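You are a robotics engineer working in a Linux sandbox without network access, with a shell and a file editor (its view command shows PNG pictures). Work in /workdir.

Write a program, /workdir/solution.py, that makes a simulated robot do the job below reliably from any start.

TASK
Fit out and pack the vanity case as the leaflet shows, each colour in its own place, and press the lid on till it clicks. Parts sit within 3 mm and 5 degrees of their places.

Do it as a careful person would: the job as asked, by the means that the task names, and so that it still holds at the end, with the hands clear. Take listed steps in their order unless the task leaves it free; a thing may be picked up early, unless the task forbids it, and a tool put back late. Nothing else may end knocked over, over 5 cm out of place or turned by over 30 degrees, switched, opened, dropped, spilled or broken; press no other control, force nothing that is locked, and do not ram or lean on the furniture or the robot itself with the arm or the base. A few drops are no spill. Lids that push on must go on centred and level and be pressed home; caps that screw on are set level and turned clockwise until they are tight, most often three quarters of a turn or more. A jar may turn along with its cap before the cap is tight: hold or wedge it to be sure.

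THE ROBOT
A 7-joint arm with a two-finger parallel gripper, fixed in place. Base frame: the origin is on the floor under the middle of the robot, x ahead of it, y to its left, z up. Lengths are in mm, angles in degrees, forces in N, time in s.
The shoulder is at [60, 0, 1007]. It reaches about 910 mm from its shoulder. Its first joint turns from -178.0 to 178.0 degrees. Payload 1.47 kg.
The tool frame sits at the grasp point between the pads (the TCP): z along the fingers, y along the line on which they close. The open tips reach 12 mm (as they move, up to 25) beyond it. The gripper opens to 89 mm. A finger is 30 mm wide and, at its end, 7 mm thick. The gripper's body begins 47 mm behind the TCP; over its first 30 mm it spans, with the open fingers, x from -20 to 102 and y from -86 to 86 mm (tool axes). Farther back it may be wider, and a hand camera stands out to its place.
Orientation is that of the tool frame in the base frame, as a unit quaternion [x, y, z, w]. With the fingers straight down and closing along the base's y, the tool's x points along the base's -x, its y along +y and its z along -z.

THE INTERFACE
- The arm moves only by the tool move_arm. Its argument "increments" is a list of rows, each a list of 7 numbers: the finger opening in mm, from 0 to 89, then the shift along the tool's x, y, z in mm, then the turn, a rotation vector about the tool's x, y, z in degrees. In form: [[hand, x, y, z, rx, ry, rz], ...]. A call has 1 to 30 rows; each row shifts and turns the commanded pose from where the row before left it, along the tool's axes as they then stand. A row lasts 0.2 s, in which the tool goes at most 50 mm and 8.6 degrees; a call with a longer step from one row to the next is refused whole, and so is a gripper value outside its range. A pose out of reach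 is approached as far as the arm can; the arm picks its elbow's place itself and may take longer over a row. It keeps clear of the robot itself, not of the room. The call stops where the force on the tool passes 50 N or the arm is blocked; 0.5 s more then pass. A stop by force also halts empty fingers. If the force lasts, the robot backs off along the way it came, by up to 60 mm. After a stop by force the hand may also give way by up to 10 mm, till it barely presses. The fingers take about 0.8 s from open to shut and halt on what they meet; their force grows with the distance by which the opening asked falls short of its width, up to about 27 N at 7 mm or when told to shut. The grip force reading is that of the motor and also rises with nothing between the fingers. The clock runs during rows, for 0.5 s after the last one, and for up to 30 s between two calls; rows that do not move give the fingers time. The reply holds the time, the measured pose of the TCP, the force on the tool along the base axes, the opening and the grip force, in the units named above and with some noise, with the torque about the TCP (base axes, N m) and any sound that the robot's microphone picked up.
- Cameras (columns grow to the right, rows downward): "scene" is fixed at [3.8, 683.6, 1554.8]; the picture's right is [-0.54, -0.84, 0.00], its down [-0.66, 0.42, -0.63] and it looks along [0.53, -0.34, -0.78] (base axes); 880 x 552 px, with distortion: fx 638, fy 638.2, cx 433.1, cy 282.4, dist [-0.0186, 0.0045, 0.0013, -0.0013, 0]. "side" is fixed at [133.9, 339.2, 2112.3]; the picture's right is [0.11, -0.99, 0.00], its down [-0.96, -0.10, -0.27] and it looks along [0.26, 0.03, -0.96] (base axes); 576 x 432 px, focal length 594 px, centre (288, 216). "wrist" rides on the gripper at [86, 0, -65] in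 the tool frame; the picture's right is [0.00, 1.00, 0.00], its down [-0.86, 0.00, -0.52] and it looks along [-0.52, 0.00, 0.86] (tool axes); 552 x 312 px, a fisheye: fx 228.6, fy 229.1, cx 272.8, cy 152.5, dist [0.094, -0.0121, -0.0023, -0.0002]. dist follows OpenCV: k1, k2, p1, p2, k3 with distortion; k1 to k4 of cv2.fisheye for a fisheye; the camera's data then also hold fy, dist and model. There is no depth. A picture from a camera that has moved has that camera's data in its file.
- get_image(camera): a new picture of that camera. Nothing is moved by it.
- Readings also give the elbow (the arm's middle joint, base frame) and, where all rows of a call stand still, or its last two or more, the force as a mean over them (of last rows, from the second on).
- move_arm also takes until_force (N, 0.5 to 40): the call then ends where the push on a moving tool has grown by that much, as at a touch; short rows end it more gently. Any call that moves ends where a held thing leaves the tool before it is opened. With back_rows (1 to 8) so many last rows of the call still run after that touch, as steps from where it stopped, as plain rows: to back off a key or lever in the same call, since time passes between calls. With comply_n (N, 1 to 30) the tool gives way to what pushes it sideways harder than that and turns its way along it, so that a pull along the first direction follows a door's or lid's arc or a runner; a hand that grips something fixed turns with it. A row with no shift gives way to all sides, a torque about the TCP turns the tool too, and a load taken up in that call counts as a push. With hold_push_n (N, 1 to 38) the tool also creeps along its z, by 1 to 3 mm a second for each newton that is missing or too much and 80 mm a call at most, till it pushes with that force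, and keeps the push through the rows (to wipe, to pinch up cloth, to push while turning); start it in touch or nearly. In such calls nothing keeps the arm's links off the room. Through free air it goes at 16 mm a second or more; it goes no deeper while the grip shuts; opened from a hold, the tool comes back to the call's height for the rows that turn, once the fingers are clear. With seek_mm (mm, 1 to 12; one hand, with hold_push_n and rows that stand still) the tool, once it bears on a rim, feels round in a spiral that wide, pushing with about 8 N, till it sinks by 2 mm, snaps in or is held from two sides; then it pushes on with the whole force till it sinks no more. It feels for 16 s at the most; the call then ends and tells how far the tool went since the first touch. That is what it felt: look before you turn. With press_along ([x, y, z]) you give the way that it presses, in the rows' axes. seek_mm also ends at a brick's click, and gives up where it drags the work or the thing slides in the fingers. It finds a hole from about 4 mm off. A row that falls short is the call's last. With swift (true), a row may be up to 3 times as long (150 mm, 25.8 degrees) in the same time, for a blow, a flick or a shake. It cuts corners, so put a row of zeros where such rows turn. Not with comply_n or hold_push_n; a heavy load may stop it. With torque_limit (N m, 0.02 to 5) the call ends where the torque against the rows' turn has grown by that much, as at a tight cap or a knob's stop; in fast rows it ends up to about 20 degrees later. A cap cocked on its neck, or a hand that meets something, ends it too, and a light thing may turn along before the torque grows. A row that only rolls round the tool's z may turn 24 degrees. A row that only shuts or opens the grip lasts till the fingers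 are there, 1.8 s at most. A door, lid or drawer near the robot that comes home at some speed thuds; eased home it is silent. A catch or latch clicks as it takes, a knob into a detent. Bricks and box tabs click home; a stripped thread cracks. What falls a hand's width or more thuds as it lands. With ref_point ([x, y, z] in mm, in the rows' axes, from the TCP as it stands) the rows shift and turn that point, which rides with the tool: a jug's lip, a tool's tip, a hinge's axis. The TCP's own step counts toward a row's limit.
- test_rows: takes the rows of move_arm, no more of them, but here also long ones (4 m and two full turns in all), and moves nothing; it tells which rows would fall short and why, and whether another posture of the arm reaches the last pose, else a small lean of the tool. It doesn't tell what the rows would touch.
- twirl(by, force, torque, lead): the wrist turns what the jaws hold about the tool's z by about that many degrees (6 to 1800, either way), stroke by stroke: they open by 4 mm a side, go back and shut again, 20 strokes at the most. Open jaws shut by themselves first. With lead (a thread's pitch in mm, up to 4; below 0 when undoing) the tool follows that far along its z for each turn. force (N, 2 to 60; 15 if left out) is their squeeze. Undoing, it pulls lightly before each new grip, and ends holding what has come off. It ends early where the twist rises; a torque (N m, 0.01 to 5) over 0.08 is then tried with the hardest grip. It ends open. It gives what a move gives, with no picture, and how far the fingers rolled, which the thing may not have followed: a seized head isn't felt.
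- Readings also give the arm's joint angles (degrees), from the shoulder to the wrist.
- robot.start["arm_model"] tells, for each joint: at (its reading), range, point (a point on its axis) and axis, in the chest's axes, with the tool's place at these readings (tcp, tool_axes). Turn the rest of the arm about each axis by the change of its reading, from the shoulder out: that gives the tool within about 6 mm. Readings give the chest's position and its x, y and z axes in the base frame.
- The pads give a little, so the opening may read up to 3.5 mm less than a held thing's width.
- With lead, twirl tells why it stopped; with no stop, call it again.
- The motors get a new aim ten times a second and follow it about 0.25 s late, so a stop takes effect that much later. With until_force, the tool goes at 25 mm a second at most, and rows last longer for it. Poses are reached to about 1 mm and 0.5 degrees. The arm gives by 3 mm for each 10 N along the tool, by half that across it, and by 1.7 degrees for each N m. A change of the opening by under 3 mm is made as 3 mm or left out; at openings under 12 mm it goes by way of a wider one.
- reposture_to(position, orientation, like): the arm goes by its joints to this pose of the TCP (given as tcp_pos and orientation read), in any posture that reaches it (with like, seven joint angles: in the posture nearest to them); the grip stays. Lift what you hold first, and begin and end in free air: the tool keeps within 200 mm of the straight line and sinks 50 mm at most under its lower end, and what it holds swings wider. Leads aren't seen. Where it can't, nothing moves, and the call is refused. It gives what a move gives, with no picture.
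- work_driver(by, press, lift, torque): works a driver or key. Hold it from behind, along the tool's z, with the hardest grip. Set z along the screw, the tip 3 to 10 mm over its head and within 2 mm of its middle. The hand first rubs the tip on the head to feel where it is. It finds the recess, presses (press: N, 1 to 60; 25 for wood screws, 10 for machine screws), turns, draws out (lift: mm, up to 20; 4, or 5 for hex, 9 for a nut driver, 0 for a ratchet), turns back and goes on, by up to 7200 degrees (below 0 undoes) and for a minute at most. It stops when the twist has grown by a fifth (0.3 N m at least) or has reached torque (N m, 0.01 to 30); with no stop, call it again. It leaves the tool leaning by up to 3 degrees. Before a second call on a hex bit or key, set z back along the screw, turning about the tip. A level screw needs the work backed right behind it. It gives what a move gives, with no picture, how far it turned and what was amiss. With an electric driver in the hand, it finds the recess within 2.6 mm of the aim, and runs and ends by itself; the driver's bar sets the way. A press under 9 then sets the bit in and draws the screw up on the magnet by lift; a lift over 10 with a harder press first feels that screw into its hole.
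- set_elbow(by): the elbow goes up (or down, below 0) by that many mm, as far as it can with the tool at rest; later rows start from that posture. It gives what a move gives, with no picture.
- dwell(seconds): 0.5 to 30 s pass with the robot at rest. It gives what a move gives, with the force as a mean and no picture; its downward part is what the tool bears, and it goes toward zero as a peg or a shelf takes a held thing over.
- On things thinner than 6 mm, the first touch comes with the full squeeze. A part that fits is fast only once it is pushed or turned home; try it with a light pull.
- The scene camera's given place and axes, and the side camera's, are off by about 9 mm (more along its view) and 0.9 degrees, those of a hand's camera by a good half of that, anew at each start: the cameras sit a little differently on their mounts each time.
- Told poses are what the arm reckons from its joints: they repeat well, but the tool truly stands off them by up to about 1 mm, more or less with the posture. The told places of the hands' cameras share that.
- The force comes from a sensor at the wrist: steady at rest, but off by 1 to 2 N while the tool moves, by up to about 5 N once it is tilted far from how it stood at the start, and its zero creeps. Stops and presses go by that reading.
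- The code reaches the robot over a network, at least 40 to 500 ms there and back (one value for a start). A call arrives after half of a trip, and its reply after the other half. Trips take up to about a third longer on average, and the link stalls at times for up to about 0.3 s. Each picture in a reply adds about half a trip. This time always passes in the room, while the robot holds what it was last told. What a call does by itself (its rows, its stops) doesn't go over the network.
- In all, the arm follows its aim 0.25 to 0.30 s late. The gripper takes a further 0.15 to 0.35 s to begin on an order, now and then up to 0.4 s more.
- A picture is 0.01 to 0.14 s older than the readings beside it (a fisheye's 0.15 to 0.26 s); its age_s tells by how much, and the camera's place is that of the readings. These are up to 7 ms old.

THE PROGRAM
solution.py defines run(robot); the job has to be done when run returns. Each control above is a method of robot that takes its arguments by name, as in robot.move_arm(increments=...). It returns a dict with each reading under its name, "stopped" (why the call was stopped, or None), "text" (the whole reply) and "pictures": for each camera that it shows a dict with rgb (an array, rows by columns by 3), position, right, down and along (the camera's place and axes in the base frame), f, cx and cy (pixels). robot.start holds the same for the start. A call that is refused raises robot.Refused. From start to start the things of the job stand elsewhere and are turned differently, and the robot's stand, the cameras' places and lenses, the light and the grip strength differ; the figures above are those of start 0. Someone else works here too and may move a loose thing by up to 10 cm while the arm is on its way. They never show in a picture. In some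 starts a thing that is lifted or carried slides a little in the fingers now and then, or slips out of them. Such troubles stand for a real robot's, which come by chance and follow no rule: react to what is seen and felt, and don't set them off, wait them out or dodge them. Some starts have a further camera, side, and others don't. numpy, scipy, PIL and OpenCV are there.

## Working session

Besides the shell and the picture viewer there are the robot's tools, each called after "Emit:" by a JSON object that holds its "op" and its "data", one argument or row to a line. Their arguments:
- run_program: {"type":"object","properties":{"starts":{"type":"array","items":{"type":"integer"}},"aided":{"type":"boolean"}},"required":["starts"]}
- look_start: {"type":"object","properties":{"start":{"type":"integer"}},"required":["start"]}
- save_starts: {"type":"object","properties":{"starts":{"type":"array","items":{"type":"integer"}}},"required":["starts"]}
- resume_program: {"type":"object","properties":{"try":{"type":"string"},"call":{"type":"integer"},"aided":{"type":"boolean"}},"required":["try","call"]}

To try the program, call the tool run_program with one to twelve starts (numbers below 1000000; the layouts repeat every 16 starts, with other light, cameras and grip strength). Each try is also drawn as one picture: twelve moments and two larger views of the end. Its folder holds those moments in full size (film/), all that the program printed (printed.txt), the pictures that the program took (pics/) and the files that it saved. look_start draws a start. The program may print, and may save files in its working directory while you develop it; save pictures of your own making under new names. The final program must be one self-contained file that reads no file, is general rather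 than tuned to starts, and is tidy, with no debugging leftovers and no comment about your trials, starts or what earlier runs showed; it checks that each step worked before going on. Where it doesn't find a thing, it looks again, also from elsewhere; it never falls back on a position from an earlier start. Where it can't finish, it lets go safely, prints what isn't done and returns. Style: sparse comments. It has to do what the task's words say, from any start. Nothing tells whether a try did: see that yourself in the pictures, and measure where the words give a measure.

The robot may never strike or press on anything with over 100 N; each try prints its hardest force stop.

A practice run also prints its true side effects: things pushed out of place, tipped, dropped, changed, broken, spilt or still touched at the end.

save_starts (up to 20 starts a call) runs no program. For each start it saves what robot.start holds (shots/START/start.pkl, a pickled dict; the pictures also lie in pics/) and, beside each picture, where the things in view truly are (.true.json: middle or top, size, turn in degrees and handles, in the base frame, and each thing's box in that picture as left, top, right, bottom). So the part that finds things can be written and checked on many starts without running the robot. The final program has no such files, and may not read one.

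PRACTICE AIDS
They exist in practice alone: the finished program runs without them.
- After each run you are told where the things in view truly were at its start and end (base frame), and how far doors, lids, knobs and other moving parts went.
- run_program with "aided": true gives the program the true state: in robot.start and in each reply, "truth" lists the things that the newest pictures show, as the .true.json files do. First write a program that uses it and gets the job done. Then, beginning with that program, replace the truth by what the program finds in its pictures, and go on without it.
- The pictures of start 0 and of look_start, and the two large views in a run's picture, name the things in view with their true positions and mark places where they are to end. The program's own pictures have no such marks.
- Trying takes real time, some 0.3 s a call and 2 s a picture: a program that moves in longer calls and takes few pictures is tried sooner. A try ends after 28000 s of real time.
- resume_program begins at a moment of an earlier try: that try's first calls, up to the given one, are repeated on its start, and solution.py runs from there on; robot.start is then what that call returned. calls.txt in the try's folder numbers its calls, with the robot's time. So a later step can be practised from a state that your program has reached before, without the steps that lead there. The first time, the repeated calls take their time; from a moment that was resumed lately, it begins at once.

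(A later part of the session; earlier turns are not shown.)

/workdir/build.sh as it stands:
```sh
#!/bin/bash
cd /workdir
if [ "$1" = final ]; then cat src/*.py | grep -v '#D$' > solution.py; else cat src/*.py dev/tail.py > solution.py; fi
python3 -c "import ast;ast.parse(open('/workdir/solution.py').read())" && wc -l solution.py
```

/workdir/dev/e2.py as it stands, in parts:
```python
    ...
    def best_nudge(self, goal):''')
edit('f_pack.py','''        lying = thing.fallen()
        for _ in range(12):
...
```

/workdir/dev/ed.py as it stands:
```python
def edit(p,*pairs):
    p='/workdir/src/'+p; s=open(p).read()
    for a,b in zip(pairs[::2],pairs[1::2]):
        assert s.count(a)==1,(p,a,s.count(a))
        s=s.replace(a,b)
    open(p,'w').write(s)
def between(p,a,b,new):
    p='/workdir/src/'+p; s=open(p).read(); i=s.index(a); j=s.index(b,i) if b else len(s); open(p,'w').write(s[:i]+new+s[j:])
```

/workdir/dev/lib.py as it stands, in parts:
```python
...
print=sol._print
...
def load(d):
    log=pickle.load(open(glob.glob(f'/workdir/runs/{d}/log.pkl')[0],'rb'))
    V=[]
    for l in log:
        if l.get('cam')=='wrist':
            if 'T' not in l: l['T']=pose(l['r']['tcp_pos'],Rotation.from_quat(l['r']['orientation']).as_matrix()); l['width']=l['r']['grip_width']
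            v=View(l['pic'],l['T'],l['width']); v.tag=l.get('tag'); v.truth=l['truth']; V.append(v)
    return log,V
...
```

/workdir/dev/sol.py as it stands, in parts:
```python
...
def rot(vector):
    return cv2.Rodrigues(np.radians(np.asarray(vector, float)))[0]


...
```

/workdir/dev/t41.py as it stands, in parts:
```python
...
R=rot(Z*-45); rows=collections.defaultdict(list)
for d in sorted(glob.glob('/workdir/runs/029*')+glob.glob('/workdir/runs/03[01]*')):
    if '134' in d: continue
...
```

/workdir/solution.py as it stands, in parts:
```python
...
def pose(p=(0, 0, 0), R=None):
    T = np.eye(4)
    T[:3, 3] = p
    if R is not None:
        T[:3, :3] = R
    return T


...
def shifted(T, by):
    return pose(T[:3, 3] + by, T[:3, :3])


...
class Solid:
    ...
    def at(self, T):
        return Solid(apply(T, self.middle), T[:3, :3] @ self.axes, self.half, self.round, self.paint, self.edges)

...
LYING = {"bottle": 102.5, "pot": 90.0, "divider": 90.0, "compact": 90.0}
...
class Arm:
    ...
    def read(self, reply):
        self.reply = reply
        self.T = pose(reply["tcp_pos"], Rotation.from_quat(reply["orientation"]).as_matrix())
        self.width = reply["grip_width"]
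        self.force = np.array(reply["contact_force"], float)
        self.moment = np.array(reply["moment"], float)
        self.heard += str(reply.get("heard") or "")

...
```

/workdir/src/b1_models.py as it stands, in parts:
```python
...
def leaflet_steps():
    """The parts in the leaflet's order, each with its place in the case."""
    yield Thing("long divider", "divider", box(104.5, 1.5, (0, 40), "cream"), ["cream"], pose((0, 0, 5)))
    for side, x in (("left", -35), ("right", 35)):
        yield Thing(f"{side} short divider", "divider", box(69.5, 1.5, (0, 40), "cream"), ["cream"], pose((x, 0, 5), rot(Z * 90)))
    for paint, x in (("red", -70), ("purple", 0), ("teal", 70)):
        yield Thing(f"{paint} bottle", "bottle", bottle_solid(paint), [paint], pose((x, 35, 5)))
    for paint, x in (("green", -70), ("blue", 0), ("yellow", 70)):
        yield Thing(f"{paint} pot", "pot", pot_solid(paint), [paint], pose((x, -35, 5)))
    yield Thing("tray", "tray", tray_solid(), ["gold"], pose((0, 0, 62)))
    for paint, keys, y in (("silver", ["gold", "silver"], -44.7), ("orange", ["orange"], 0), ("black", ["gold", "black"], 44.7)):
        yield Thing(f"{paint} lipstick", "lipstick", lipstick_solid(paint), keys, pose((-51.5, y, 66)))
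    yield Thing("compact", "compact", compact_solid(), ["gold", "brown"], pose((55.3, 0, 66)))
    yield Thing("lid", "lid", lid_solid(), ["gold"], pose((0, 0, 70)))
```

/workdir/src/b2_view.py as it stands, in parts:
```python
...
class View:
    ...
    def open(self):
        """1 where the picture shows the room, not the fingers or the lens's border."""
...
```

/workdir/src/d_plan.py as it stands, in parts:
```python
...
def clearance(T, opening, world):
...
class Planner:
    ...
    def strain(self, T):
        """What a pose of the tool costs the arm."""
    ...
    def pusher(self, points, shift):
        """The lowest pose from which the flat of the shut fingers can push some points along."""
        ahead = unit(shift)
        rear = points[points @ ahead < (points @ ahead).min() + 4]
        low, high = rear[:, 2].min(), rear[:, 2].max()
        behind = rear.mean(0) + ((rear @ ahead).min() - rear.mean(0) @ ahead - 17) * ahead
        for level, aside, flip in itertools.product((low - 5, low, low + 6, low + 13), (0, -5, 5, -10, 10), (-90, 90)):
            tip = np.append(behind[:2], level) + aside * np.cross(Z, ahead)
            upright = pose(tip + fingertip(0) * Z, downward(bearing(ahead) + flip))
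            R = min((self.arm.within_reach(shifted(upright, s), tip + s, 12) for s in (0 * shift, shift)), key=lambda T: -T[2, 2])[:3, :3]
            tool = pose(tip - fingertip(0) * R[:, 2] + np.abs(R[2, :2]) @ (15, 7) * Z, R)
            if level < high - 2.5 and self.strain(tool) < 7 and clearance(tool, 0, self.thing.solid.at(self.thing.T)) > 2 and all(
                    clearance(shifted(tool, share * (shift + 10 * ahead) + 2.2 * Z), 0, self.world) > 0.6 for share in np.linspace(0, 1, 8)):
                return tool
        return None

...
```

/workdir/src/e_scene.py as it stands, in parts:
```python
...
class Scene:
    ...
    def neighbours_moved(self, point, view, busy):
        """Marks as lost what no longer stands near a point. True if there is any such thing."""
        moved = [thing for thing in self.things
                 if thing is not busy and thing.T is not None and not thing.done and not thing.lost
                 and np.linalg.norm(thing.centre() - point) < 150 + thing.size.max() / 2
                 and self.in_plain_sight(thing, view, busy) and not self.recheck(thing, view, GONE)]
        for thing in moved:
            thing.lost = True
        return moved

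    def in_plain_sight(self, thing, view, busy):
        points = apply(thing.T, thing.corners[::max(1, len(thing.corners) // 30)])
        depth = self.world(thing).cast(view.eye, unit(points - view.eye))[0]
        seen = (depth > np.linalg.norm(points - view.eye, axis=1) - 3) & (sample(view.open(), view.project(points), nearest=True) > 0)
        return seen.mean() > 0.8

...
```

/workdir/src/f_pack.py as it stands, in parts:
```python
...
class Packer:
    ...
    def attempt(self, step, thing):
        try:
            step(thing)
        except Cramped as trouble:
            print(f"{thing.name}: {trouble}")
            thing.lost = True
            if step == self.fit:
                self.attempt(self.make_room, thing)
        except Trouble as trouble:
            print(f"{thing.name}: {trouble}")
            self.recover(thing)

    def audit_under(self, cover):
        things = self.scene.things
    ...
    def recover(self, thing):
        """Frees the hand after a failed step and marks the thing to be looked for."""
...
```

Emit:
{"op": "run_program", "data": {
  "starts": [152,156,157,158,159,160,161,162,163,164,165,167],
  "aided": true
}}

```text
start 152: the program ran to its end; ended at 1193 s after 486 calls; force stops 0; side effects: none; picture: runs/033_start152/film.png
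truly, at the start (base frame, mm): long divider middle [549.0, 266.0, 778.0], turned -45.0 degrees; short divider middle [465.0, 293.0, 778.0], turned -45.0 degrees; short divider middle [576.0, 182.0, 778.0], turned -45.0 degrees; red mini polish bottle middle [378.0, 495.0, 785.0], turned 165.0 degrees; purple mini polish bottle middle [586.0, 544.0, 785.0], turned -76.0 degrees; teal mini polish bottle middle [391.0, 309.0, 785.0], turned -150.0 degrees; green travel pot middle [365.0, 358.0, 782.0], turned -45.0 degrees; blue travel pot middle [189.0, 481.0, 759.0], turned -137.0 degrees; yellow travel pot middle [300.0, 515.0, 782.0], turned 106.0 degrees; lift-out tray middle [427.0, 595.0, 775.0], turned 136.0 degrees; black square lipstick middle [800.0, 69.0, 768.0], turned 127.0 degrees; orange square lipstick middle [748.0, -2.0, 768.0], turned -53.0 degrees; silver square lipstick middle [733.0, 199.0, 768.0], turned 7.0 degrees; bronzer compact middle [634.0, 32.0, 766.0], turned 96.0 degrees; vanity case lid middle [899.0, 176.0, 790.0], turned 42.0 degrees; vanity case middle [634.0, 351.0, 793.0], turned -45.0 degrees
truly, at the end (base frame, mm): long divider middle [633.0, 351.0, 783.0], turned -45.0 degrees; short divider middle [608.0, 376.0, 783.0], turned 45.0 degrees; short divider middle [658.0, 326.0, 783.0], turned 45.0 degrees; red mini polish bottle middle [608.0, 426.0, 790.0], turned 178.0 degrees; purple mini polish bottle middle [657.0, 376.0, 790.0], turned -133.0 degrees; teal mini polish bottle middle [707.0, 326.0, 790.0], turned -96.0 degrees; green travel pot middle [559.0, 376.0, 787.0], turned -163.0 degrees; blue travel pot middle [608.0, 325.0, 787.0], turned -12.0 degrees; yellow travel pot middle [656.0, 277.0, 787.0],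 turned 8.0 degrees; lift-out tray middle [633.0, 351.0, 837.0], turned -45.0 degrees; black square lipstick middle [627.0, 420.0, 834.0], turned -44.0 degrees; orange square lipstick middle [597.0, 386.0, 834.0], turned -45.0 degrees; silver square lipstick middle [565.0, 355.0, 834.0], turned -45.0 degrees; bronzer compact middle [673.0, 310.0, 832.0], turned 158.0 degrees; vanity case lid middle [633.0, 351.0, 863.0], turned -45.0 degrees; vanity case middle [633.0, 351.0, 793.0], turned -45.0 degrees
The case is packed and its lid has clicked home.

start 156: the program ran to its end; ended at 924 s after 451 calls; force stops 0; side effects: none; picture: runs/033_start156/film.png
truly, at the start (base frame, mm): long divider middle [584.0, 230.0, 778.0], turned -45.0 degrees; short divider middle [501.0, 257.0, 778.0], turned -45.0 degrees; short divider middle [611.0, 147.0, 778.0], turned -45.0 degrees; red mini polish bottle middle [463.0, 206.0, 785.0], turned 116.0 degrees; purple mini polish bottle middle [471.0, 393.0, 785.0], turned -85.0 degrees; teal mini polish bottle middle [359.0, 458.0, 785.0], turned 6.0 degrees; green travel pot middle [399.0, 404.0, 782.0], turned 55.0 degrees; blue travel pot middle [301.0, 421.0, 782.0], turned -45.0 degrees; yellow travel pot middle [357.0, 313.0, 782.0], turned -90.0 degrees; lift-out tray middle [494.0, 534.0, 775.0], turned -50.0 degrees; black square lipstick middle [618.0, 51.0, 768.0], turned 165.0 degrees; orange square lipstick middle [853.0, -15.0, 768.0], turned -19.0 degrees; silver square lipstick middle [706.0, 14.0, 768.0], turned 87.0 degrees; bronzer compact middle [531.0, 106.0, 760.0], turned 119.0 degrees; vanity case lid middle [865.0, 155.0, 793.0], turned -45.0 degrees
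truly, at the end (base frame, mm): long divider middle [668.0, 315.0, 783.0], turned -45.0 degrees; short divider middle [643.0, 340.0, 783.0], turned 45.0 degrees; short divider middle [693.0, 290.0, 783.0], turned 45.0 degrees; red mini polish bottle middle [643.0, 388.0, 790.0], turned -156.0 degrees; purple mini polish bottle middle [694.0, 341.0, 790.0], turned 170.0 degrees; teal mini polish bottle middle [743.0, 290.0, 790.0], turned 24.0 degrees; green travel pot middle [594.0, 340.0, 787.0], turned 50.0 degrees; blue travel pot middle [645.0, 291.0, 787.0], turned -156.0 degrees; yellow travel pot middle [694.0, 240.0, 787.0], turned -10.0 degrees; lift-out tray middle [668.0, 314.0, 837.0], turned -45.0 degrees; black square lipstick middle [663.0, 382.0, 834.0], turned -45.0 degrees; orange square lipstick middle [631.0, 349.0, 834.0], turned -45.0 degrees; silver square lipstick middle [601.0, 319.0, 834.0], turned -45.0 degrees; bronzer compact middle [707.0, 273.0, 832.0], turned -94.0 degrees; vanity case lid middle [668.0, 315.0, 863.0], turned -45.0 degrees; vanity case middle [668.0, 315.0, 793.0], turned -45.0 degrees
The case is packed and its lid has clicked home.

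start 157: the program ran to its end; ended at 1014 s after 476 calls; force stops 0; side effects: none; picture: runs/033_start157/film.png
truly, at the start (base frame, mm): long divider middle [407.0, 195.0, 778.0], turned -45.0 degrees; short divider middle [324.0, 222.0, 778.0], turned -45.0 degrees; short divider middle [434.0, 112.0, 778.0], turned -45.0 degrees; red mini polish bottle middle [201.0, 280.0, 785.0], turned 137.0 degrees; purple mini polish bottle middle [291.0, 355.0, 785.0], turned -11.0 degrees; teal mini polish bottle middle [190.0, 359.0, 785.0], turned -54.0 degrees; green travel pot middle [267.0, 191.0, 782.0], turned -128.0 degrees; blue travel pot middle [60.0, 431.0, 759.0], turned -125.0 degrees; yellow travel pot middle [246.0, 392.0, 782.0], turned 44.0 degrees; lift-out tray middle [332.0, 476.0, 775.0], turned -45.0 degrees; black square lipstick middle [424.0, 14.0, 766.0], turned 62.0 degrees; orange square lipstick middle [337.0, 136.0, 768.0], turned -139.0 degrees; silver square lipstick middle [581.0, 109.0, 768.0], turned 35.0 degrees; bronzer compact middle [615.0, -74.0, 766.0], turned 88.0 degrees; vanity case lid middle [743.0, 5.0, 792.0], turned 133.0 degrees; vanity case work board middle [450.0, 237.0, 755.0], turned -45.0 degrees
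truly, at the end (base frame, mm): long divider middle [491.0, 281.0, 783.0], turned -45.0 degrees; short divider middle [467.0, 305.0, 783.0], turned 45.0 degrees; short divider middle [516.0, 256.0, 783.0], turned 45.0 degrees; red mini polish bottle middle [466.0, 354.0, 790.0], turned 106.0 degrees; purple mini polish bottle middle [515.0, 304.0, 790.0], turned -117.0 degrees; teal mini polish bottle middle [565.0, 256.0, 790.0], turned -56.0 degrees; green travel pot middle [416.0, 306.0, 787.0], turned 175.0 degrees; blue travel pot middle [467.0, 255.0, 787.0], turned 157.0 degrees; yellow travel pot middle [517.0, 206.0, 787.0], turned 57.0 degrees; lift-out tray middle [491.0, 280.0, 837.0], turned -45.0 degrees; black square lipstick middle [486.0, 348.0, 834.0], turned -45.0 degrees; orange square lipstick middle [454.0, 316.0, 834.0], turned -45.0 degrees; silver square lipstick middle [423.0, 285.0, 834.0], turned -45.0 degrees; bronzer compact middle [531.0, 241.0, 832.0], turned 171.0 degrees; vanity case lid middle [491.0, 280.0, 863.0], turned 135.0 degrees; vanity case middle [491.0, 280.0, 793.0], turned -45.0 degrees
The case is packed and its lid has clicked home.

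start 158: the program ran to its end; ended at 909 s after 459 calls; force stops 0; side effects: none; picture: runs/033_start158/film.png
truly, at the start (base frame, mm): long divider middle [407.0, 266.0, 778.0], turned -45.0 degrees; short divider middle [324.0, 293.0, 778.0], turned -45.0 degrees; short divider middle [434.0, 182.0, 778.0], turned -45.0 degrees; red mini polish bottle middle [345.0, 502.0, 785.0], turned 3.0 degrees; purple mini polish bottle middle [419.0, 527.0, 785.0], turned 108.0 degrees; teal mini polish bottle middle [178.0, 510.0, 785.0], turned -45.0 degrees; green travel pot middle [339.0, 405.0, 782.0], turned 123.0 degrees; blue travel pot middle [158.0, 376.0, 782.0], turned -156.0 degrees; yellow travel pot middle [252.0, 283.0, 782.0], turned 145.0 degrees; lift-out tray middle [272.0, 620.0, 775.0], turned 40.0 degrees; black square lipstick middle [454.0, 69.0, 768.0], turned -105.0 degrees; orange square lipstick middle [576.0, 193.0, 768.0], turned 88.0 degrees; silver square lipstick middle [669.0, 280.0, 768.0], turned -93.0 degrees; bronzer compact middle [657.0, 25.0, 766.0], turned -133.0 degrees; vanity case lid middle [777.0, 142.0, 789.0], turned 47.0 degrees; vanity case middle [492.0, 351.0, 793.0], turned -45.0 degrees
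truly, at the end (base frame, mm): long divider middle [492.0, 350.0, 783.0], turned -45.0 degrees; short divider middle [468.0, 375.0, 783.0], turned -135.0 degrees; short divider middle [517.0, 325.0, 783.0], turned 45.0 degrees; red mini polish bottle middle [467.0, 423.0, 790.0], turned 21.0 degrees; purple mini polish bottle middle [518.0, 374.0, 790.0], turned 107.0 degrees; teal mini polish bottle middle [567.0, 326.0, 790.0], turned -50.0 degrees; green travel pot middle [418.0, 375.0, 787.0], turned -179.0 degrees; blue travel pot middle [468.0, 325.0, 787.0], turned -82.0 degrees; yellow travel pot middle [517.0, 277.0, 787.0], turned 106.0 degrees; lift-out tray middle [492.0, 350.0, 837.0], turned -45.0 degrees; black square lipstick middle [486.0, 418.0, 834.0], turned -45.0 degrees; orange square lipstick middle [456.0, 385.0, 834.0], turned -45.0 degrees; silver square lipstick middle [423.0, 355.0, 834.0], turned -45.0 degrees; bronzer compact middle [532.0, 309.0, 832.0], turned -173.0 degrees; vanity case lid middle [492.0, 350.0, 863.0], turned -45.0 degrees; vanity case middle [492.0, 350.0, 793.0], turned -45.0 degrees
green pot: the fingers did not close on it as planned
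The case is packed and its lid has clicked home.

start 159: the program ran to its end; ended at 1094 s after 520 calls; force stops 0; side effects: none; picture: runs/033_start159/film.png
truly, at the start (base frame, mm): long divider middle [549.0, 336.0, 778.0], turned -45.0 degrees; short divider middle [465.0, 363.0, 778.0], turned -45.0 degrees; short divider middle [576.0, 253.0, 778.0], turned -45.0 degrees; red mini polish bottle middle [369.0, 531.0, 785.0], turned -45.0 degrees; purple mini polish bottle middle [450.0, 476.0, 785.0], turned -39.0 degrees; teal mini polish bottle middle [329.0, 463.0, 785.0], turned 7.0 degrees; green travel pot middle [412.0, 332.0, 782.0], turned -152.0 degrees; blue travel pot middle [366.0, 399.0, 782.0], turned 137.0 degrees; yellow travel pot middle [209.0, 581.0, 759.0], turned 47.0 degrees; lift-out tray middle [446.0, 653.0, 775.0], turned 147.0 degrees; black square lipstick middle [496.0, 250.0, 768.0], turned 88.0 degrees; orange square lipstick middle [647.0, 112.0, 768.0], turned -70.0 degrees; silver square lipstick middle [573.0, 163.0, 768.0], turned 118.0 degrees; bronzer compact middle [785.0, 36.0, 760.0], turned 12.0 degrees; vanity case lid middle [791.0, 225.0, 793.0], turned -50.0 degrees
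truly, at the end (base frame, mm): long divider middle [634.0, 420.0, 783.0], turned -45.0 degrees; short divider middle [609.0, 445.0, 783.0], turned 45.0 degrees; short divider middle [658.0, 395.0, 783.0], turned 45.0 degrees; red mini polish bottle middle [608.0, 493.0, 790.0], turned 32.0 degrees; purple mini polish bottle middle [658.0, 444.0, 790.0], turned -21.0 degrees; teal mini polish bottle middle [708.0, 395.0, 790.0], turned -86.0 degrees; green travel pot middle [560.0, 445.0, 787.0], turned -176.0 degrees; blue travel pot middle [608.0, 395.0, 787.0], turned -107.0 degrees; yellow travel pot middle [658.0, 346.0, 787.0], turned 43.0 degrees; lift-out tray middle [633.0, 420.0, 837.0], turned -45.0 degrees; black square lipstick middle [628.0, 487.0, 834.0], turned -45.0 degrees; orange square lipstick middle [596.0, 456.0, 834.0], turned -45.0 degrees; silver square lipstick middle [565.0, 425.0, 834.0], turned -45.0 degrees; bronzer compact middle [673.0, 381.0, 832.0], turned 42.0 degrees; vanity case lid middle [634.0, 420.0, 863.0], turned -45.0 degrees; vanity case middle [634.0, 420.0, 793.0], turned -45.0 degrees
teal bottle: the fingers did not close on it as planned
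yellow pot: the arm stopped: stopped in row 9: the held thing left the tool; the commanded pose is now the measured one
The case is packed and its lid has clicked home.

start 160: the program ran to its end; ended at 912 s after 470 calls; force stops 0; side effects: none; picture: runs/033_start160/film.png
truly, at the start (base frame, mm): long divider middle [549.0, 336.0, 778.0], turned -45.0 degrees; short divider middle [465.0, 363.0, 778.0], turned -45.0 degrees; short divider middle [576.0, 253.0, 778.0], turned -45.0 degrees; red mini polish bottle middle [344.0, 457.0, 785.0], turned -35.0 degrees; purple mini polish bottle middle [301.0, 584.0, 785.0], turned 46.0 degrees; teal mini polish bottle middle [366.0, 559.0, 785.0], turned 15.0 degrees; green travel pot middle [465.0, 283.0, 782.0], turned -152.0 degrees; blue travel pot middle [235.0, 503.0, 782.0], turned 58.0 degrees; yellow travel pot middle [402.0, 337.0, 782.0], turned 87.0 degrees; lift-out tray middle [473.0, 617.0, 775.0], turned -45.0 degrees; black square lipstick middle [648.0, 131.0, 768.0], turned -47.0 degrees; orange square lipstick middle [688.0, 210.0, 768.0], turned 3.0 degrees; silver square lipstick middle [582.0, 109.0, 750.0], turned -61.0 degrees; bronzer compact middle [742.0, 56.0, 766.0], turned 39.0 degrees; vanity case lid middle [829.0, 261.0, 793.0], turned -45.0 degrees
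truly, at the end (base frame, mm): long divider middle [634.0, 420.0, 783.0], turned -45.0 degrees; short divider middle [608.0, 445.0, 783.0], turned 45.0 degrees; short divider middle [658.0, 395.0, 783.0], turned 45.0 degrees; red mini polish bottle middle [608.0, 493.0, 790.0], turned 38.0 degrees; purple mini polish bottle middle [658.0, 444.0, 790.0], turned 68.0 degrees; teal mini polish bottle middle [708.0, 394.0, 790.0], turned 55.0 degrees; green travel pot middle [559.0, 446.0, 787.0], turned -36.0 degrees; blue travel pot middle [609.0, 396.0, 787.0], turned 148.0 degrees; yellow travel pot middle [659.0, 346.0, 787.0], turned 85.0 degrees; lift-out tray middle [633.0, 420.0, 837.0], turned -45.0 degrees; black square lipstick middle [629.0, 487.0, 834.0], turned -45.0 degrees; orange square lipstick middle [596.0, 455.0, 834.0], turned -45.0 degrees; silver square lipstick middle [565.0, 425.0, 834.0], turned -45.0 degrees; bronzer compact middle [673.0, 378.0, 832.0], turned 99.0 degrees; vanity case lid middle [634.0, 420.0, 863.0], turned -45.0 degrees; vanity case middle [634.0, 420.0, 793.0], turned -45.0 degrees
The case is packed and its lid has clicked home.

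start 161: the program ran to its end; ended at 944 s after 485 calls; force stops 0; side effects: none; picture: runs/033_start161/film.png
truly, at the start (base frame, mm): long divider middle [513.0, 301.0, 778.0], turned -45.0 degrees; short divider middle [430.0, 328.0, 778.0], turned -45.0 degrees; short divider middle [540.0, 218.0, 778.0], turned -45.0 degrees; red mini polish bottle middle [313.0, 480.0, 785.0], turned 38.0 degrees; purple mini polish bottle middle [406.0, 423.0, 785.0], turned 133.0 degrees; teal mini polish bottle middle [266.0, 554.0, 785.0], turned 176.0 degrees; green travel pot middle [330.0, 393.0, 782.0], turned -45.0 degrees; blue travel pot middle [214.0, 481.0, 782.0], turned -15.0 degrees; yellow travel pot middle [280.0, 443.0, 782.0], turned -45.0 degrees; lift-out tray middle [438.0, 582.0, 775.0], turned -45.0 degrees; black square lipstick middle [428.0, 257.0, 768.0], turned 149.0 degrees; orange square lipstick middle [657.0, 206.0, 768.0], turned -43.0 degrees; silver square lipstick middle [602.0, 83.0, 768.0], turned 35.0 degrees; bronzer compact middle [780.0, 28.0, 759.0], turned 52.0 degrees; vanity case lid middle [794.0, 225.0, 793.0], turned -45.0 degrees
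truly, at the end (base frame, mm): long divider middle [597.0, 386.0, 783.0], turned -45.0 degrees; short divider middle [572.0, 411.0, 783.0], turned 45.0 degrees; short divider middle [622.0, 361.0, 783.0], turned 45.0 degrees; red mini polish bottle middle [573.0, 460.0, 790.0], turned -33.0 degrees; purple mini polish bottle middle [624.0, 411.0, 790.0], turned 89.0 degrees; teal mini polish bottle middle [672.0, 361.0, 790.0], turned 167.0 degrees; green travel pot middle [525.0, 411.0, 787.0], turned -27.0 degrees; blue travel pot middle [574.0, 362.0, 787.0], turned -43.0 degrees; yellow travel pot middle [623.0, 311.0, 787.0], turned -167.0 degrees; lift-out tray middle [597.0, 386.0, 837.0], turned -45.0 degrees; black square lipstick middle [593.0, 454.0, 834.0], turned -45.0 degrees; orange square lipstick middle [561.0, 423.0, 834.0], turned -45.0 degrees; silver square lipstick middle [529.0, 392.0, 834.0], turned -45.0 degrees; bronzer compact middle [637.0, 347.0, 832.0], turned 176.0 degrees; vanity case lid middle [597.0, 386.0, 863.0], turned -45.0 degrees; vanity case middle [597.0, 386.0, 793.0], turned -45.0 degrees
red bottle: the fingers did not close on it as planned
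The case is packed and its lid has clicked home.

start 162: the program ran to its end; ended at 1103 s after 505 calls; force stops 0; side effects: none; picture: runs/033_start162/film.png
truly, at the start (base frame, mm): long divider middle [584.0, 160.0, 778.0], turned -45.0 degrees; short divider middle [501.0, 187.0, 778.0], turned -45.0 degrees; short divider middle [611.0, 76.0, 778.0], turned -45.0 degrees; red mini polish bottle middle [397.0, 215.0, 785.0], turned 128.0 degrees; purple mini polish bottle middle [304.0, 261.0, 767.0], turned -49.0 degrees; teal mini polish bottle middle [436.0, 178.0, 785.0], turned 147.0 degrees; green travel pot middle [489.0, 141.0, 782.0], turned 114.0 degrees; blue travel pot middle [363.0, 408.0, 782.0], turned 165.0 degrees; yellow travel pot middle [459.0, 323.0, 782.0], turned 65.0 degrees; lift-out tray middle [509.0, 440.0, 775.0], turned -45.0 degrees; black square lipstick middle [692.0, -84.0, 768.0], turned -100.0 degrees; orange square lipstick middle [734.0, 24.0, 768.0], turned 13.0 degrees; silver square lipstick middle [571.0, -26.0, 750.0], turned 130.0 degrees; bronzer compact middle [793.0, -131.0, 766.0], turned 87.0 degrees; vanity case lid middle [865.0, 84.0, 793.0], turned -45.0 degrees; vanity case work board middle [627.0, 202.0, 755.0], turned -45.0 degrees
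truly, at the end (base frame, mm): long divider middle [668.0, 244.0, 783.0], turned -45.0 degrees; short divider middle [643.0, 270.0, 783.0], turned 45.0 degrees; short divider middle [693.0, 220.0, 783.0], turned 45.0 degrees; red mini polish bottle middle [643.0, 319.0, 790.0], turned 168.0 degrees; purple mini polish bottle middle [691.0, 269.0, 790.0], turned -28.0 degrees; teal mini polish bottle middle [740.0, 220.0, 790.0], turned 138.0 degrees; green travel pot middle [594.0, 270.0, 787.0], turned 170.0 degrees; blue travel pot middle [644.0, 220.0, 787.0], turned 138.0 degrees; yellow travel pot middle [693.0, 170.0, 787.0], turned 54.0 degrees; lift-out tray middle [667.0, 244.0, 837.0], turned -45.0 degrees; black square lipstick middle [663.0, 311.0, 834.0], turned -45.0 degrees; orange square lipstick middle [631.0, 281.0, 834.0], turned -45.0 degrees; silver square lipstick middle [599.0, 249.0, 834.0], turned -46.0 degrees; bronzer compact middle [707.0, 206.0, 832.0], turned 16.0 degrees; vanity case lid middle [668.0, 244.0, 863.0], turned -45.0 degrees; vanity case middle [668.0, 244.0, 793.0], turned -45.0 degrees
long divider: the arm stopped: stopped in row 6: the held thing left the tool; the commanded pose is now the measured one
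right short divider: it has slid in the fingers
The case is packed and its lid has clicked home.

start 163: the program ran to its end; ended at 1011 s after 475 calls; force stops 0; side effects: none; picture: runs/033_start163/film.png
truly, at the start (base frame, mm): long divider middle [513.0, 230.0, 778.0], turned -45.0 degrees; short divider middle [430.0, 257.0, 778.0], turned -45.0 degrees; short divider middle [540.0, 147.0, 778.0], turned -45.0 degrees; red mini polish bottle middle [380.0, 262.0, 785.0], turned 143.0 degrees; purple mini polish bottle middle [330.0, 347.0, 785.0], turned 34.0 degrees; teal mini polish bottle middle [284.0, 474.0, 785.0], turned -45.0 degrees; green travel pot middle [345.0, 451.0, 782.0], turned 62.0 degrees; blue travel pot middle [176.0, 473.0, 760.0], turned -132.0 degrees; yellow travel pot middle [284.0, 313.0, 782.0], turned -67.0 degrees; lift-out tray middle [438.0, 511.0, 775.0], turned -45.0 degrees; black square lipstick middle [684.0, -75.0, 768.0], turned 168.0 degrees; orange square lipstick middle [541.0, 59.0, 768.0], turned -127.0 degrees; silver square lipstick middle [409.0, 192.0, 768.0], turned -73.0 degrees; bronzer compact middle [773.0, -42.0, 761.0], turned -56.0 degrees; vanity case lid middle [794.0, 155.0, 793.0], turned -45.0 degrees
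truly, at the end (base frame, mm): long divider middle [598.0, 315.0, 783.0], turned -45.0 degrees; short divider middle [574.0, 340.0, 783.0], turned 45.0 degrees; short divider middle [623.0, 290.0, 783.0], turned 45.0 degrees; red mini polish bottle middle [574.0, 389.0, 790.0], turned 42.0 degrees; purple mini polish bottle middle [624.0, 340.0, 790.0], turned -45.0 degrees; teal mini polish bottle middle [673.0, 290.0, 790.0], turned -89.0 degrees; green travel pot middle [524.0, 339.0, 787.0], turned 34.0 degrees; blue travel pot middle [574.0, 290.0, 787.0], turned 138.0 degrees; yellow travel pot middle [624.0, 242.0, 787.0], turned 168.0 degrees; lift-out tray middle [599.0, 315.0, 837.0], turned -45.0 degrees; black square lipstick middle [594.0, 383.0, 834.0], turned -45.0 degrees; orange square lipstick middle [564.0, 351.0, 834.0], turned -45.0 degrees; silver square lipstick middle [532.0, 320.0, 834.0], turned -45.0 degrees; bronzer compact middle [639.0, 276.0, 832.0], turned -39.0 degrees; vanity case lid middle [598.0, 315.0, 863.0], turned -45.0 degrees; vanity case middle [598.0, 315.0, 793.0], turned -45.0 degrees
The case is packed and its lid has clicked home.

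start 164: the program ran to its end; ended at 1143 s after 514 calls; force stops 0; side effects: none; picture: runs/033_start164/film.png
truly, at the start (base frame, mm): long divider middle [513.0, 301.0, 778.0], turned -45.0 degrees; short divider middle [430.0, 328.0, 778.0], turned -45.0 degrees; short divider middle [540.0, 218.0, 778.0], turned -45.0 degrees; red mini polish bottle middle [345.0, 522.0, 785.0], turned -73.0 degrees; purple mini polish bottle middle [422.0, 443.0, 785.0], turned -101.0 degrees; teal mini polish bottle middle [280.0, 568.0, 785.0], turned -89.0 degrees; green travel pot middle [298.0, 365.0, 782.0], turned 165.0 degrees; blue travel pot middle [168.0, 537.0, 759.0], turned -137.0 degrees; yellow travel pot middle [280.0, 443.0, 782.0], turned -45.0 degrees; lift-out tray middle [438.0, 582.0, 775.0], turned -45.0 degrees; black square lipstick middle [442.0, 272.0, 768.0], turned -47.0 degrees; orange square lipstick middle [519.0, 146.0, 768.0], turned -172.0 degrees; silver square lipstick middle [713.0, 154.0, 768.0], turned 140.0 degrees; bronzer compact middle [651.0, -14.0, 760.0], turned 176.0 degrees; vanity case lid middle [794.0, 225.0, 793.0], turned -45.0 degrees; vanity case work board middle [556.0, 344.0, 755.0], turned -45.0 degrees
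truly, at the end (base frame, mm): long divider middle [599.0, 385.0, 783.0], turned -45.0 degrees; short divider middle [574.0, 409.0, 783.0], turned 45.0 degrees; short divider middle [623.0, 360.0, 783.0], turned 45.0 degrees; red mini polish bottle middle [574.0, 458.0, 790.0], turned -153.0 degrees; purple mini polish bottle middle [622.0, 409.0, 790.0], turned -87.0 degrees; teal mini polish bottle middle [672.0, 360.0, 790.0], turned -101.0 degrees; green travel pot middle [524.0, 409.0, 787.0], turned 94.0 degrees; blue travel pot middle [575.0, 360.0, 787.0], turned 154.0 degrees; yellow travel pot middle [623.0, 311.0, 787.0], turned -60.0 degrees; lift-out tray middle [599.0, 385.0, 837.0], turned -45.0 degrees; black square lipstick middle [595.0, 454.0, 834.0], turned -45.0 degrees; orange square lipstick middle [564.0, 421.0, 834.0], turned -45.0 degrees; silver square lipstick middle [531.0, 392.0, 834.0], turned -45.0 degrees; bronzer compact middle [640.0, 345.0, 832.0], turned 30.0 degrees; vanity case lid middle [598.0, 385.0, 863.0], turned -45.0 degrees; vanity case middle [598.0, 385.0, 793.0], turned -45.0 degrees
The case is packed and its lid has clicked home.

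start 165: the program ran to its end; ended at 952 s after 470 calls; force stops 0; side effects: none; picture: runs/033_start165/film.png
truly, at the start (base frame, mm): long divider middle [443.0, 160.0, 778.0], turned -45.0 degrees; short divider middle [359.0, 187.0, 778.0], turned -45.0 degrees; short divider middle [470.0, 76.0, 778.0], turned -45.0 degrees; red mini polish bottle middle [293.0, 184.0, 785.0], turned 39.0 degrees; purple mini polish bottle middle [357.0, 97.0, 785.0], turned 31.0 degrees; teal mini polish bottle middle [298.0, 337.0, 785.0], turned 38.0 degrees; green travel pot middle [259.0, 252.0, 782.0], turned -45.0 degrees; blue travel pot middle [332.0, 266.0, 782.0], turned 127.0 degrees; yellow travel pot middle [209.0, 301.0, 782.0], turned -45.0 degrees; lift-out tray middle [367.0, 440.0, 775.0], turned -45.0 degrees; black square lipstick middle [481.0, -42.0, 766.0], turned 61.0 degrees; orange square lipstick middle [612.0, 25.0, 768.0], turned -43.0 degrees; silver square lipstick middle [554.0, -62.0, 768.0], turned 74.0 degrees; bronzer compact middle [594.0, -144.0, 766.0], turned -68.0 degrees; vanity case lid middle [762.0, 41.0, 793.0], turned -37.0 degrees; vanity case middle [528.0, 245.0, 793.0], turned -45.0 degrees
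truly, at the end (base frame, mm): long divider middle [527.0, 244.0, 783.0], turned -45.0 degrees; short divider middle [503.0, 269.0, 783.0], turned 45.0 degrees; short divider middle [552.0, 219.0, 783.0], turned 45.0 degrees; red mini polish bottle middle [501.0, 319.0, 790.0], turned -4.0 degrees; purple mini polish bottle middle [552.0, 269.0, 790.0], turned 88.0 degrees; teal mini polish bottle middle [601.0, 220.0, 790.0], turned -9.0 degrees; green travel pot middle [453.0, 269.0, 787.0], turned 64.0 degrees; blue travel pot middle [501.0, 219.0, 787.0], turned 104.0 degrees; yellow travel pot middle [551.0, 170.0, 787.0], turned -73.0 degrees; lift-out tray middle [527.0, 244.0, 837.0], turned -45.0 degrees; black square lipstick middle [523.0, 313.0, 834.0], turned -45.0 degrees; orange square lipstick middle [491.0, 280.0, 834.0], turned -45.0 degrees; silver square lipstick middle [459.0, 250.0, 834.0], turned -45.0 degrees; bronzer compact middle [567.0, 203.0, 832.0], turned -74.0 degrees; vanity case lid middle [527.0, 244.0, 863.0], turned -45.0 degrees; vanity case middle [527.0, 244.0, 793.0], turned -45.0 degrees
The case is packed and its lid has clicked home.

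start 167: the program ran to its end; ended at 1092 s after 523 calls; force stops 0; side effects: none; picture: runs/033_start167/film.png
truly, at the start (base frame, mm): long divider middle [549.0, 195.0, 778.0], turned -45.0 degrees; short divider middle [465.0, 222.0, 778.0], turned -45.0 degrees; short divider middle [576.0, 112.0, 778.0], turned -45.0 degrees; red mini polish bottle middle [431.0, 135.0, 767.0], turned 121.0 degrees; purple mini polish bottle middle [354.0, 368.0, 785.0], turned 134.0 degrees; teal mini polish bottle middle [313.0, 472.0, 785.0], turned -85.0 degrees; green travel pot middle [452.0, 293.0, 782.0], turned 134.0 degrees; blue travel pot middle [197.0, 415.0, 760.0], turned -133.0 degrees; yellow travel pot middle [366.0, 286.0, 782.0], turned -69.0 degrees; lift-out tray middle [473.0, 476.0, 775.0], turned -45.0 degrees; black square lipstick middle [624.0, -80.0, 750.0], turned 135.0 degrees; orange square lipstick middle [738.0, -147.0, 764.0], turned -40.0 degrees; silver square lipstick middle [727.0, 44.0, 768.0], turned 109.0 degrees; bronzer compact middle [781.0, -86.0, 766.0], turned -13.0 degrees; vanity case lid middle [829.0, 119.0, 793.0], turned -45.0 degrees; vanity case work board middle [591.0, 237.0, 755.0], turned -45.0 degrees
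truly, at the end (base frame, mm): long divider middle [633.0, 280.0, 783.0], turned -45.0 degrees; short divider middle [608.0, 305.0, 783.0], turned 45.0 degrees; short divider middle [658.0, 255.0, 783.0], turned 45.0 degrees; red mini polish bottle middle [608.0, 355.0, 790.0], turned 139.0 degrees; purple mini polish bottle middle [656.0, 304.0, 790.0], turned 154.0 degrees; teal mini polish bottle middle [708.0, 255.0, 790.0], turned 19.0 degrees; green travel pot middle [558.0, 305.0, 787.0], turned 94.0 degrees; yellow travel pot middle [657.0, 207.0, 787.0], turned -172.0 degrees; lift-out tray middle [632.0, 279.0, 837.0], turned -45.0 degrees; black square lipstick middle [628.0, 349.0, 834.0], turned -45.0 degrees; orange square lipstick middle [595.0, 317.0, 834.0], turned -45.0 degrees; silver square lipstick middle [564.0, 285.0, 834.0], turned -45.0 degrees; bronzer compact middle [672.0, 241.0, 832.0], turned -64.0 degrees; vanity case lid middle [633.0, 280.0, 863.0], turned -45.0 degrees; vanity case middle [633.0, 280.0, 793.0], turned -45.0 degrees; vanity case work board middle [591.0, 237.0, 755.0], turned -45.0 degrees
The case is packed and its lid has clicked home.
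```

View /workdir/runs/033_start160/film.png

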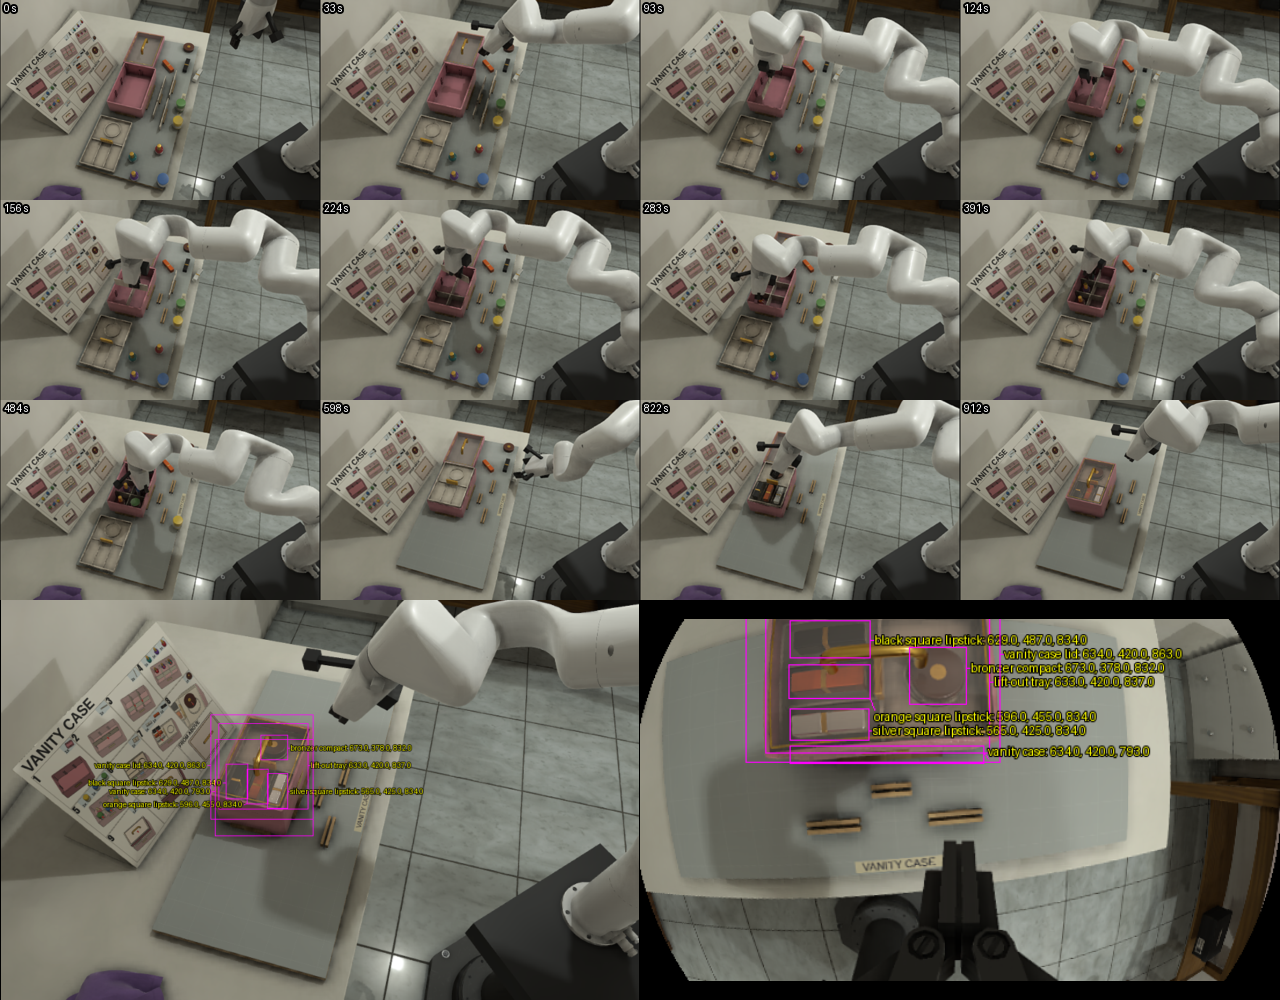

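```bash
cd /workdir/dev; export OMP_NUM_THREADS=1; sed -i "s#glob.glob('/workdir/runs/029\*')+glob.glob('/workdir/runs/03\[01\]\*')#sum((glob.glob(f'/workdir/runs/{a}*') for a in sys.argv[1:]),[])#" t41.py; python3 t41.py 033 | grep -E "lipstick|compact"; grep -hE "compact" ../runs/033_start{160,156,152,164}/notes.txt | grep -E "inspect|audit|take" | cut -c1-170; python3 - <<'E'
from lib import *
R=rot(Z*-45); out=[]
for d in sorted(glob.glob('/workdir/runs/02[5-9]*')+glob.glob('/workdir/runs/03[013]*')):
    try: L=pickle.load(open(d+'/log.pkl','rb'))
    except Exception: continue
    tr=L[-1]['truth']
    if not tr: continue
    c=[t for t in tr if 'compact' in t['name']]; y=[t for t in tr if 'tray' in t['name']]
    if c and y and abs(c[0]['centre'][2]-832)<1.5: out.append(tuple((np.array(c[0]['centre'])-y[0]['centre'])[:2].astype(int)))
C=collections.Counter(out); print(len(out), np.mean(out,0))
for y in range(-35,-45,-1): print(y,' '.join(f'{C.get((x,y),"."):>2}' for x in range(35,45)))
print('   ',' '.join(str(x) for x in range(35,45)))
E
```

```text
audit   black lipstick    12 true mean [-0.24  0.55] sd [0.81 0.82] | meas-true mean [ 0.27 -0.02] sd [0.53 0.44]
audit   compact           12 true mean [1.09 0.29] sd [0.87 0.93] | meas-true mean [-0.42  0.12] sd [0.37 0.49]
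audit   orange lipstick   12 true mean [0.29 0.29] sd [1.02 0.93] | meas-true mean [0.09 0.16] sd [0.59 0.56]
audit   silver lipstick   12 true mean [-0.47  0.62] sd [0.79 0.6 ] | meas-true mean [ 0.2  -0.05] sd [0.44 0.47]
inspect black lipstick    12 true mean [-0.12  0.32] sd [0.76 0.6 ] | meas-true mean [0.21 0.12] sd [0.43 0.41]
inspect compact           18 true mean [1.07 0.27] sd [0.88 0.98] | meas-true mean [-0.24  0.35] sd [0.65 0.37]
inspect orange lipstick   12 true mean [0.47 0.24] sd [0.99 0.97] | meas-true mean [-0.06  0.02] sd [0.47 0.41]
inspect silver lipstick   14 true mean [-0.32  0.76] sd [0.68 0.65] | meas-true mean [0.26 0.29] sd [0.31 0.33]
 779.4 p84  take compact 55.50 [0.07 0.19 0.15] [-0.7  0.7  1.1] [ 26.  56. -32.  70.  27.  57.  37.]
 810.2 p88  inspect compact 0.44 1.10 265 [ 1.95 -0.99 -0.01] [2.02 1.21] err [ 1.  -0.5  0.2] yaw -84 tilt 0
 818.1 p91  audit compact 1.28 3.99 [ 0.69 -1.42  1.35]
 824.7 p93  inspect compact 0.45 1.10 265 [ 0.83 -0.99  1.59] [2.17 2.31] err [ 0.5 -0.4  1.7] yaw -84 tilt 0
  91.2 p11  take compact 55.40 [-0.12 -0.4   0.38] [ 0.  -0.7  0.4] [-40.  25.  46. 135.  -9.  19.  -7.]
 788.0 p81  take compact 55.10 [-0.36  0.35 -0.29] [ 0.5 -0.2  2.4] [-22.  64.  54.  72. -46.  66. -59.]
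 821.5 p85  inspect compact 0.43 1.08 239 [0.41 0.25 2.  ] [2.15 2.29] err [0.1 0.5 1.9] yaw 64 tilt 0
 829.7 p88  audit compact 1.34 2.60 [ 1.25  0.37 -0.19]
 836.6 p90  inspect compact 0.42 1.08 232 [0.78 1.25 0.72] [1.61 1.09] err [0.4 1.3 0.6] yaw 64 tilt 0
 998.1 p86  take compact 55.70 [-0.52  0.34 -0.4 ] [0.  0.6 2. ] [ 12.  34. -11. 103.  12.  45.  56.]
1034.3 p90  inspect compact 0.38 1.04 255 [ 0.93 -0.07  0.93] [1.52 1.9 ] err [-0.9  0.2  1.1] yaw -158 tilt 0
1045.2 p93  audit compact 1.26 1.85 [ 1.12 -0.79  0.54]
 103.0 p11  take compact 55.90 [-0.73  0.62  0.1 ] [0.4 0.  0.9] [ 18.  38. -28. 103.  51.  46. -58.]
 996.0 p92  take compact 55.70 [-0.24  0.33 -0.14] [0.  0.  0.5] [ 24.  45. -25.  86.  22.  53.  67.]
1034.8 p96  inspect compact 0.44 1.10 246 [0.82 1.22 1.45] [2.2  1.59] err [0.3 1.2 2. ] yaw 60 tilt 0
1044.4 p99  audit compact 1.30 1.59 [1.1  0.95 0.47]
58 [ 39.53 -39.71]
-35  .  .  .  .  .  .  .  .  .  .
-36  .  .  .  .  .  .  .  .  .  .
-37  .  .  .  .  .  .  .  .  .  .
-38  .  .  .  1  3  3  .  .  .  .
-39  .  .  .  2  3 12  1  .  .  .
-40  .  .  .  3  6  4  6  .  .  .
-41  .  .  .  1  8  4  .  .  .  .
-42  .  .  .  .  .  1  .  .  .  .
-43  .  .  .  .  .  .  .  .  .  .
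-44  .  .  .  .  .  .  .  .  .  .
    35 36 37 38 39 40 41 42 43 44
```

```bash
cd /workdir/dev; export OMP_NUM_THREADS=1; python3 - <<'E'
from ed import *
edit('b1_models.py',"pose((55.3, 0, 66))","pose((55.7, 0, 66))")
edit('f_pack.py','''        except Trouble as trouble:
            print(f"{thing.name}: {trouble}")
            self.recover(thing)
''','''        except (Trouble, ValueError) as trouble:
            if isinstance(trouble, ValueError): import traceback; print(traceback.format_exc())  #D
            print(f"{thing.name}: {trouble}")
            self.recover(thing)
''','''    except Trouble as trouble:
        print(f"Stopped: {trouble}")
    except Exception:  #D
        import traceback; print(traceback.format_exc())  #D
''','''    except Exception as trouble:
        if not isinstance(trouble, Trouble): import traceback; print(traceback.format_exc())  #D
        print(f"Stopped: {trouble}")
''')
E
cd ..; ./build.sh final; python3 -m pyflakes solution.py 2>&1 | head; python3 - <<'E'
import ast,re,collections
s=open('/workdir/solution.py').read(); t=ast.parse(s)
names=collections.Counter(re.findall(r'[A-Za-z_]\w*',s))
for n in ast.walk(t):
    if isinstance(n,(ast.FunctionDef,ast.ClassDef)) and names[n.name]<2: print('unused',n.name)
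    if isinstance(n,ast.Name) and isinstance(n.ctx,ast.Store) and names[n.id]<2: print('unused name',n.id,n.lineno)
    if isinstance(n,ast.Attribute) and isinstance(n.ctx,ast.Store) and names[n.attr]<2: print('unused attr',n.attr,n.lineno)
for f in ast.walk(t):
    if isinstance(f,ast.FunctionDef):
        st={n.id for n in ast.walk(f) if isinstance(n,ast.Name) and isinstance(n.ctx,ast.Store)}|{a.arg for a in f.args.args}
        ld={n.id for n in ast.walk(f) if isinstance(n,ast.Name) and isinstance(n.ctx,ast.Load)}
        if st-ld-{'_','self'}: print(f.name,st-ld-{'_','self'})
print(max(map(len,s.split('\n'))), sum(len(l)>140 for l in s.split('\n')))
E
grep -n "note(\|keep(self\|dump(\|truth" solution.py; grep -n "#" solution.py
```

```text
2138 solution.py
python3.13: No module named pyflakes
unused __add__
unused __getitem__
unused __len__
in_plain_sight {'busy'}
144 3
24:# ---------------------------------------------------------------- geometry
229:# ---------------------------------------------------------------- the things
230:# Each has its origin in the middle of its underside. The case's x runs along it, its y to the back.
235:# Log brightness, red against green, and yellow against blue, all against the grey board.
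358:# ---------------------------------------------------------------- seeing
853:# ---------------------------------------------------------------- the arm
1026:# ---------------------------------------------------------------- choosing grips
1202:            T = shifted(T, 4.5 * Z)  # The fingers may come to rest on the tray a moment before the thing does.
1398:# ---------------------------------------------------------------- keeping track of things
1542:                fits[0].merit += 0.45  # Stood on its rim, it shows only glare for its faces.
1649:        if thing is not self.tray:  # Its edges would be taken for the case's.
1669:# ---------------------------------------------------------------- the job
1919:        if fit.count < FEWEST_EDGES:  # Something hides it from the camera.
1978:            arm.bear(2, *self.idle)  # Let go under load, the arm would spring and jolt the case.
```

```bash
cd /workdir/dev; python3 - <<'E'
from ed import *
edit('e_scene.py',"self.in_plain_sight(thing, view, busy)","self.in_plain_sight(thing, view)","def in_plain_sight(self, thing, view, busy)","def in_plain_sight(self, thing, view)")
E
cd ..; ./build.sh final; awk 'length>140{print FILENAME": "FNR": "$0}' src/*.py | grep -v '#D$'
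```

```text
2138 solution.py
src/b3_search.py: 129:             leans = random.normal(0, 8, (count, 2)) + random.uniform(-45, 45, (count, 1)) * np.eye(2)[random.integers(2, size=count)] * (1, 0.6)
src/b3_search.py: 205:         ways = [0] + [LYING.get(thing.kind)] * (thing.kind in ("bottle", "pot", "divider")) + [None] * (effort > 1 and thing.kind != "divider")
src/d_plan.py: 349:                     clearance(shifted(tool, share * (shift + 10 * ahead) + 2.2 * Z), 0, self.world) > 0.6 for share in np.linspace(0, 1, 8)):
```

```bash
cd /workdir/dev; python3 - <<'E'
from ed import *
edit('b3_search.py',"""            leans = random.normal(0, 8, (count, 2)) + random.uniform(-45, 45, (count, 1)) * np.eye(2)[random.integers(2, size=count)] * (1, 0.6)
""","""            leans = random.normal(0, 8, (count, 2))
            leans += random.uniform(-45, 45, (count, 1)) * np.diag((1, 0.6))[random.integers(2, size=count)]
""","""        ways = [0] + [LYING.get(thing.kind)] * (thing.kind in ("bottle", "pot", "divider")) + [None] * (effort > 1 and thing.kind != "divider")
""","""        ways = [0, LYING[thing.kind]] if thing.kind in ("bottle", "pot", "divider") else [0]
        if effort > 1 and thing.kind != "divider":
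            ways.append(None)
""")
edit('d_plan.py',"""            if level < high - 2.5 and self.strain(tool) < 7 and clearance(tool, 0, self.thing.solid.at(self.thing.T)) > 2 and all(
                    clearance(shifted(tool, share * (shift + 10 * ahead) + 2.2 * Z), 0, self.world) > 0.6 for share in np.linspace(0, 1, 8)):
""","""            stroke = (shifted(tool, share * (shift + 10 * ahead) + 2.2 * Z) for share in np.linspace(0, 1, 8))
            if level < high - 2.5 and self.strain(tool) < 7 and clearance(tool, 0, self.thing.solid.at(self.thing.T)) > 2 \\
                    and all(clearance(T, 0, self.world) > 0.6 for T in stroke):
""")
E
cd ..; ./build.sh final; cp -r src src_034; cp solution.py final_034.py
```

```text
2142 solution.py
```

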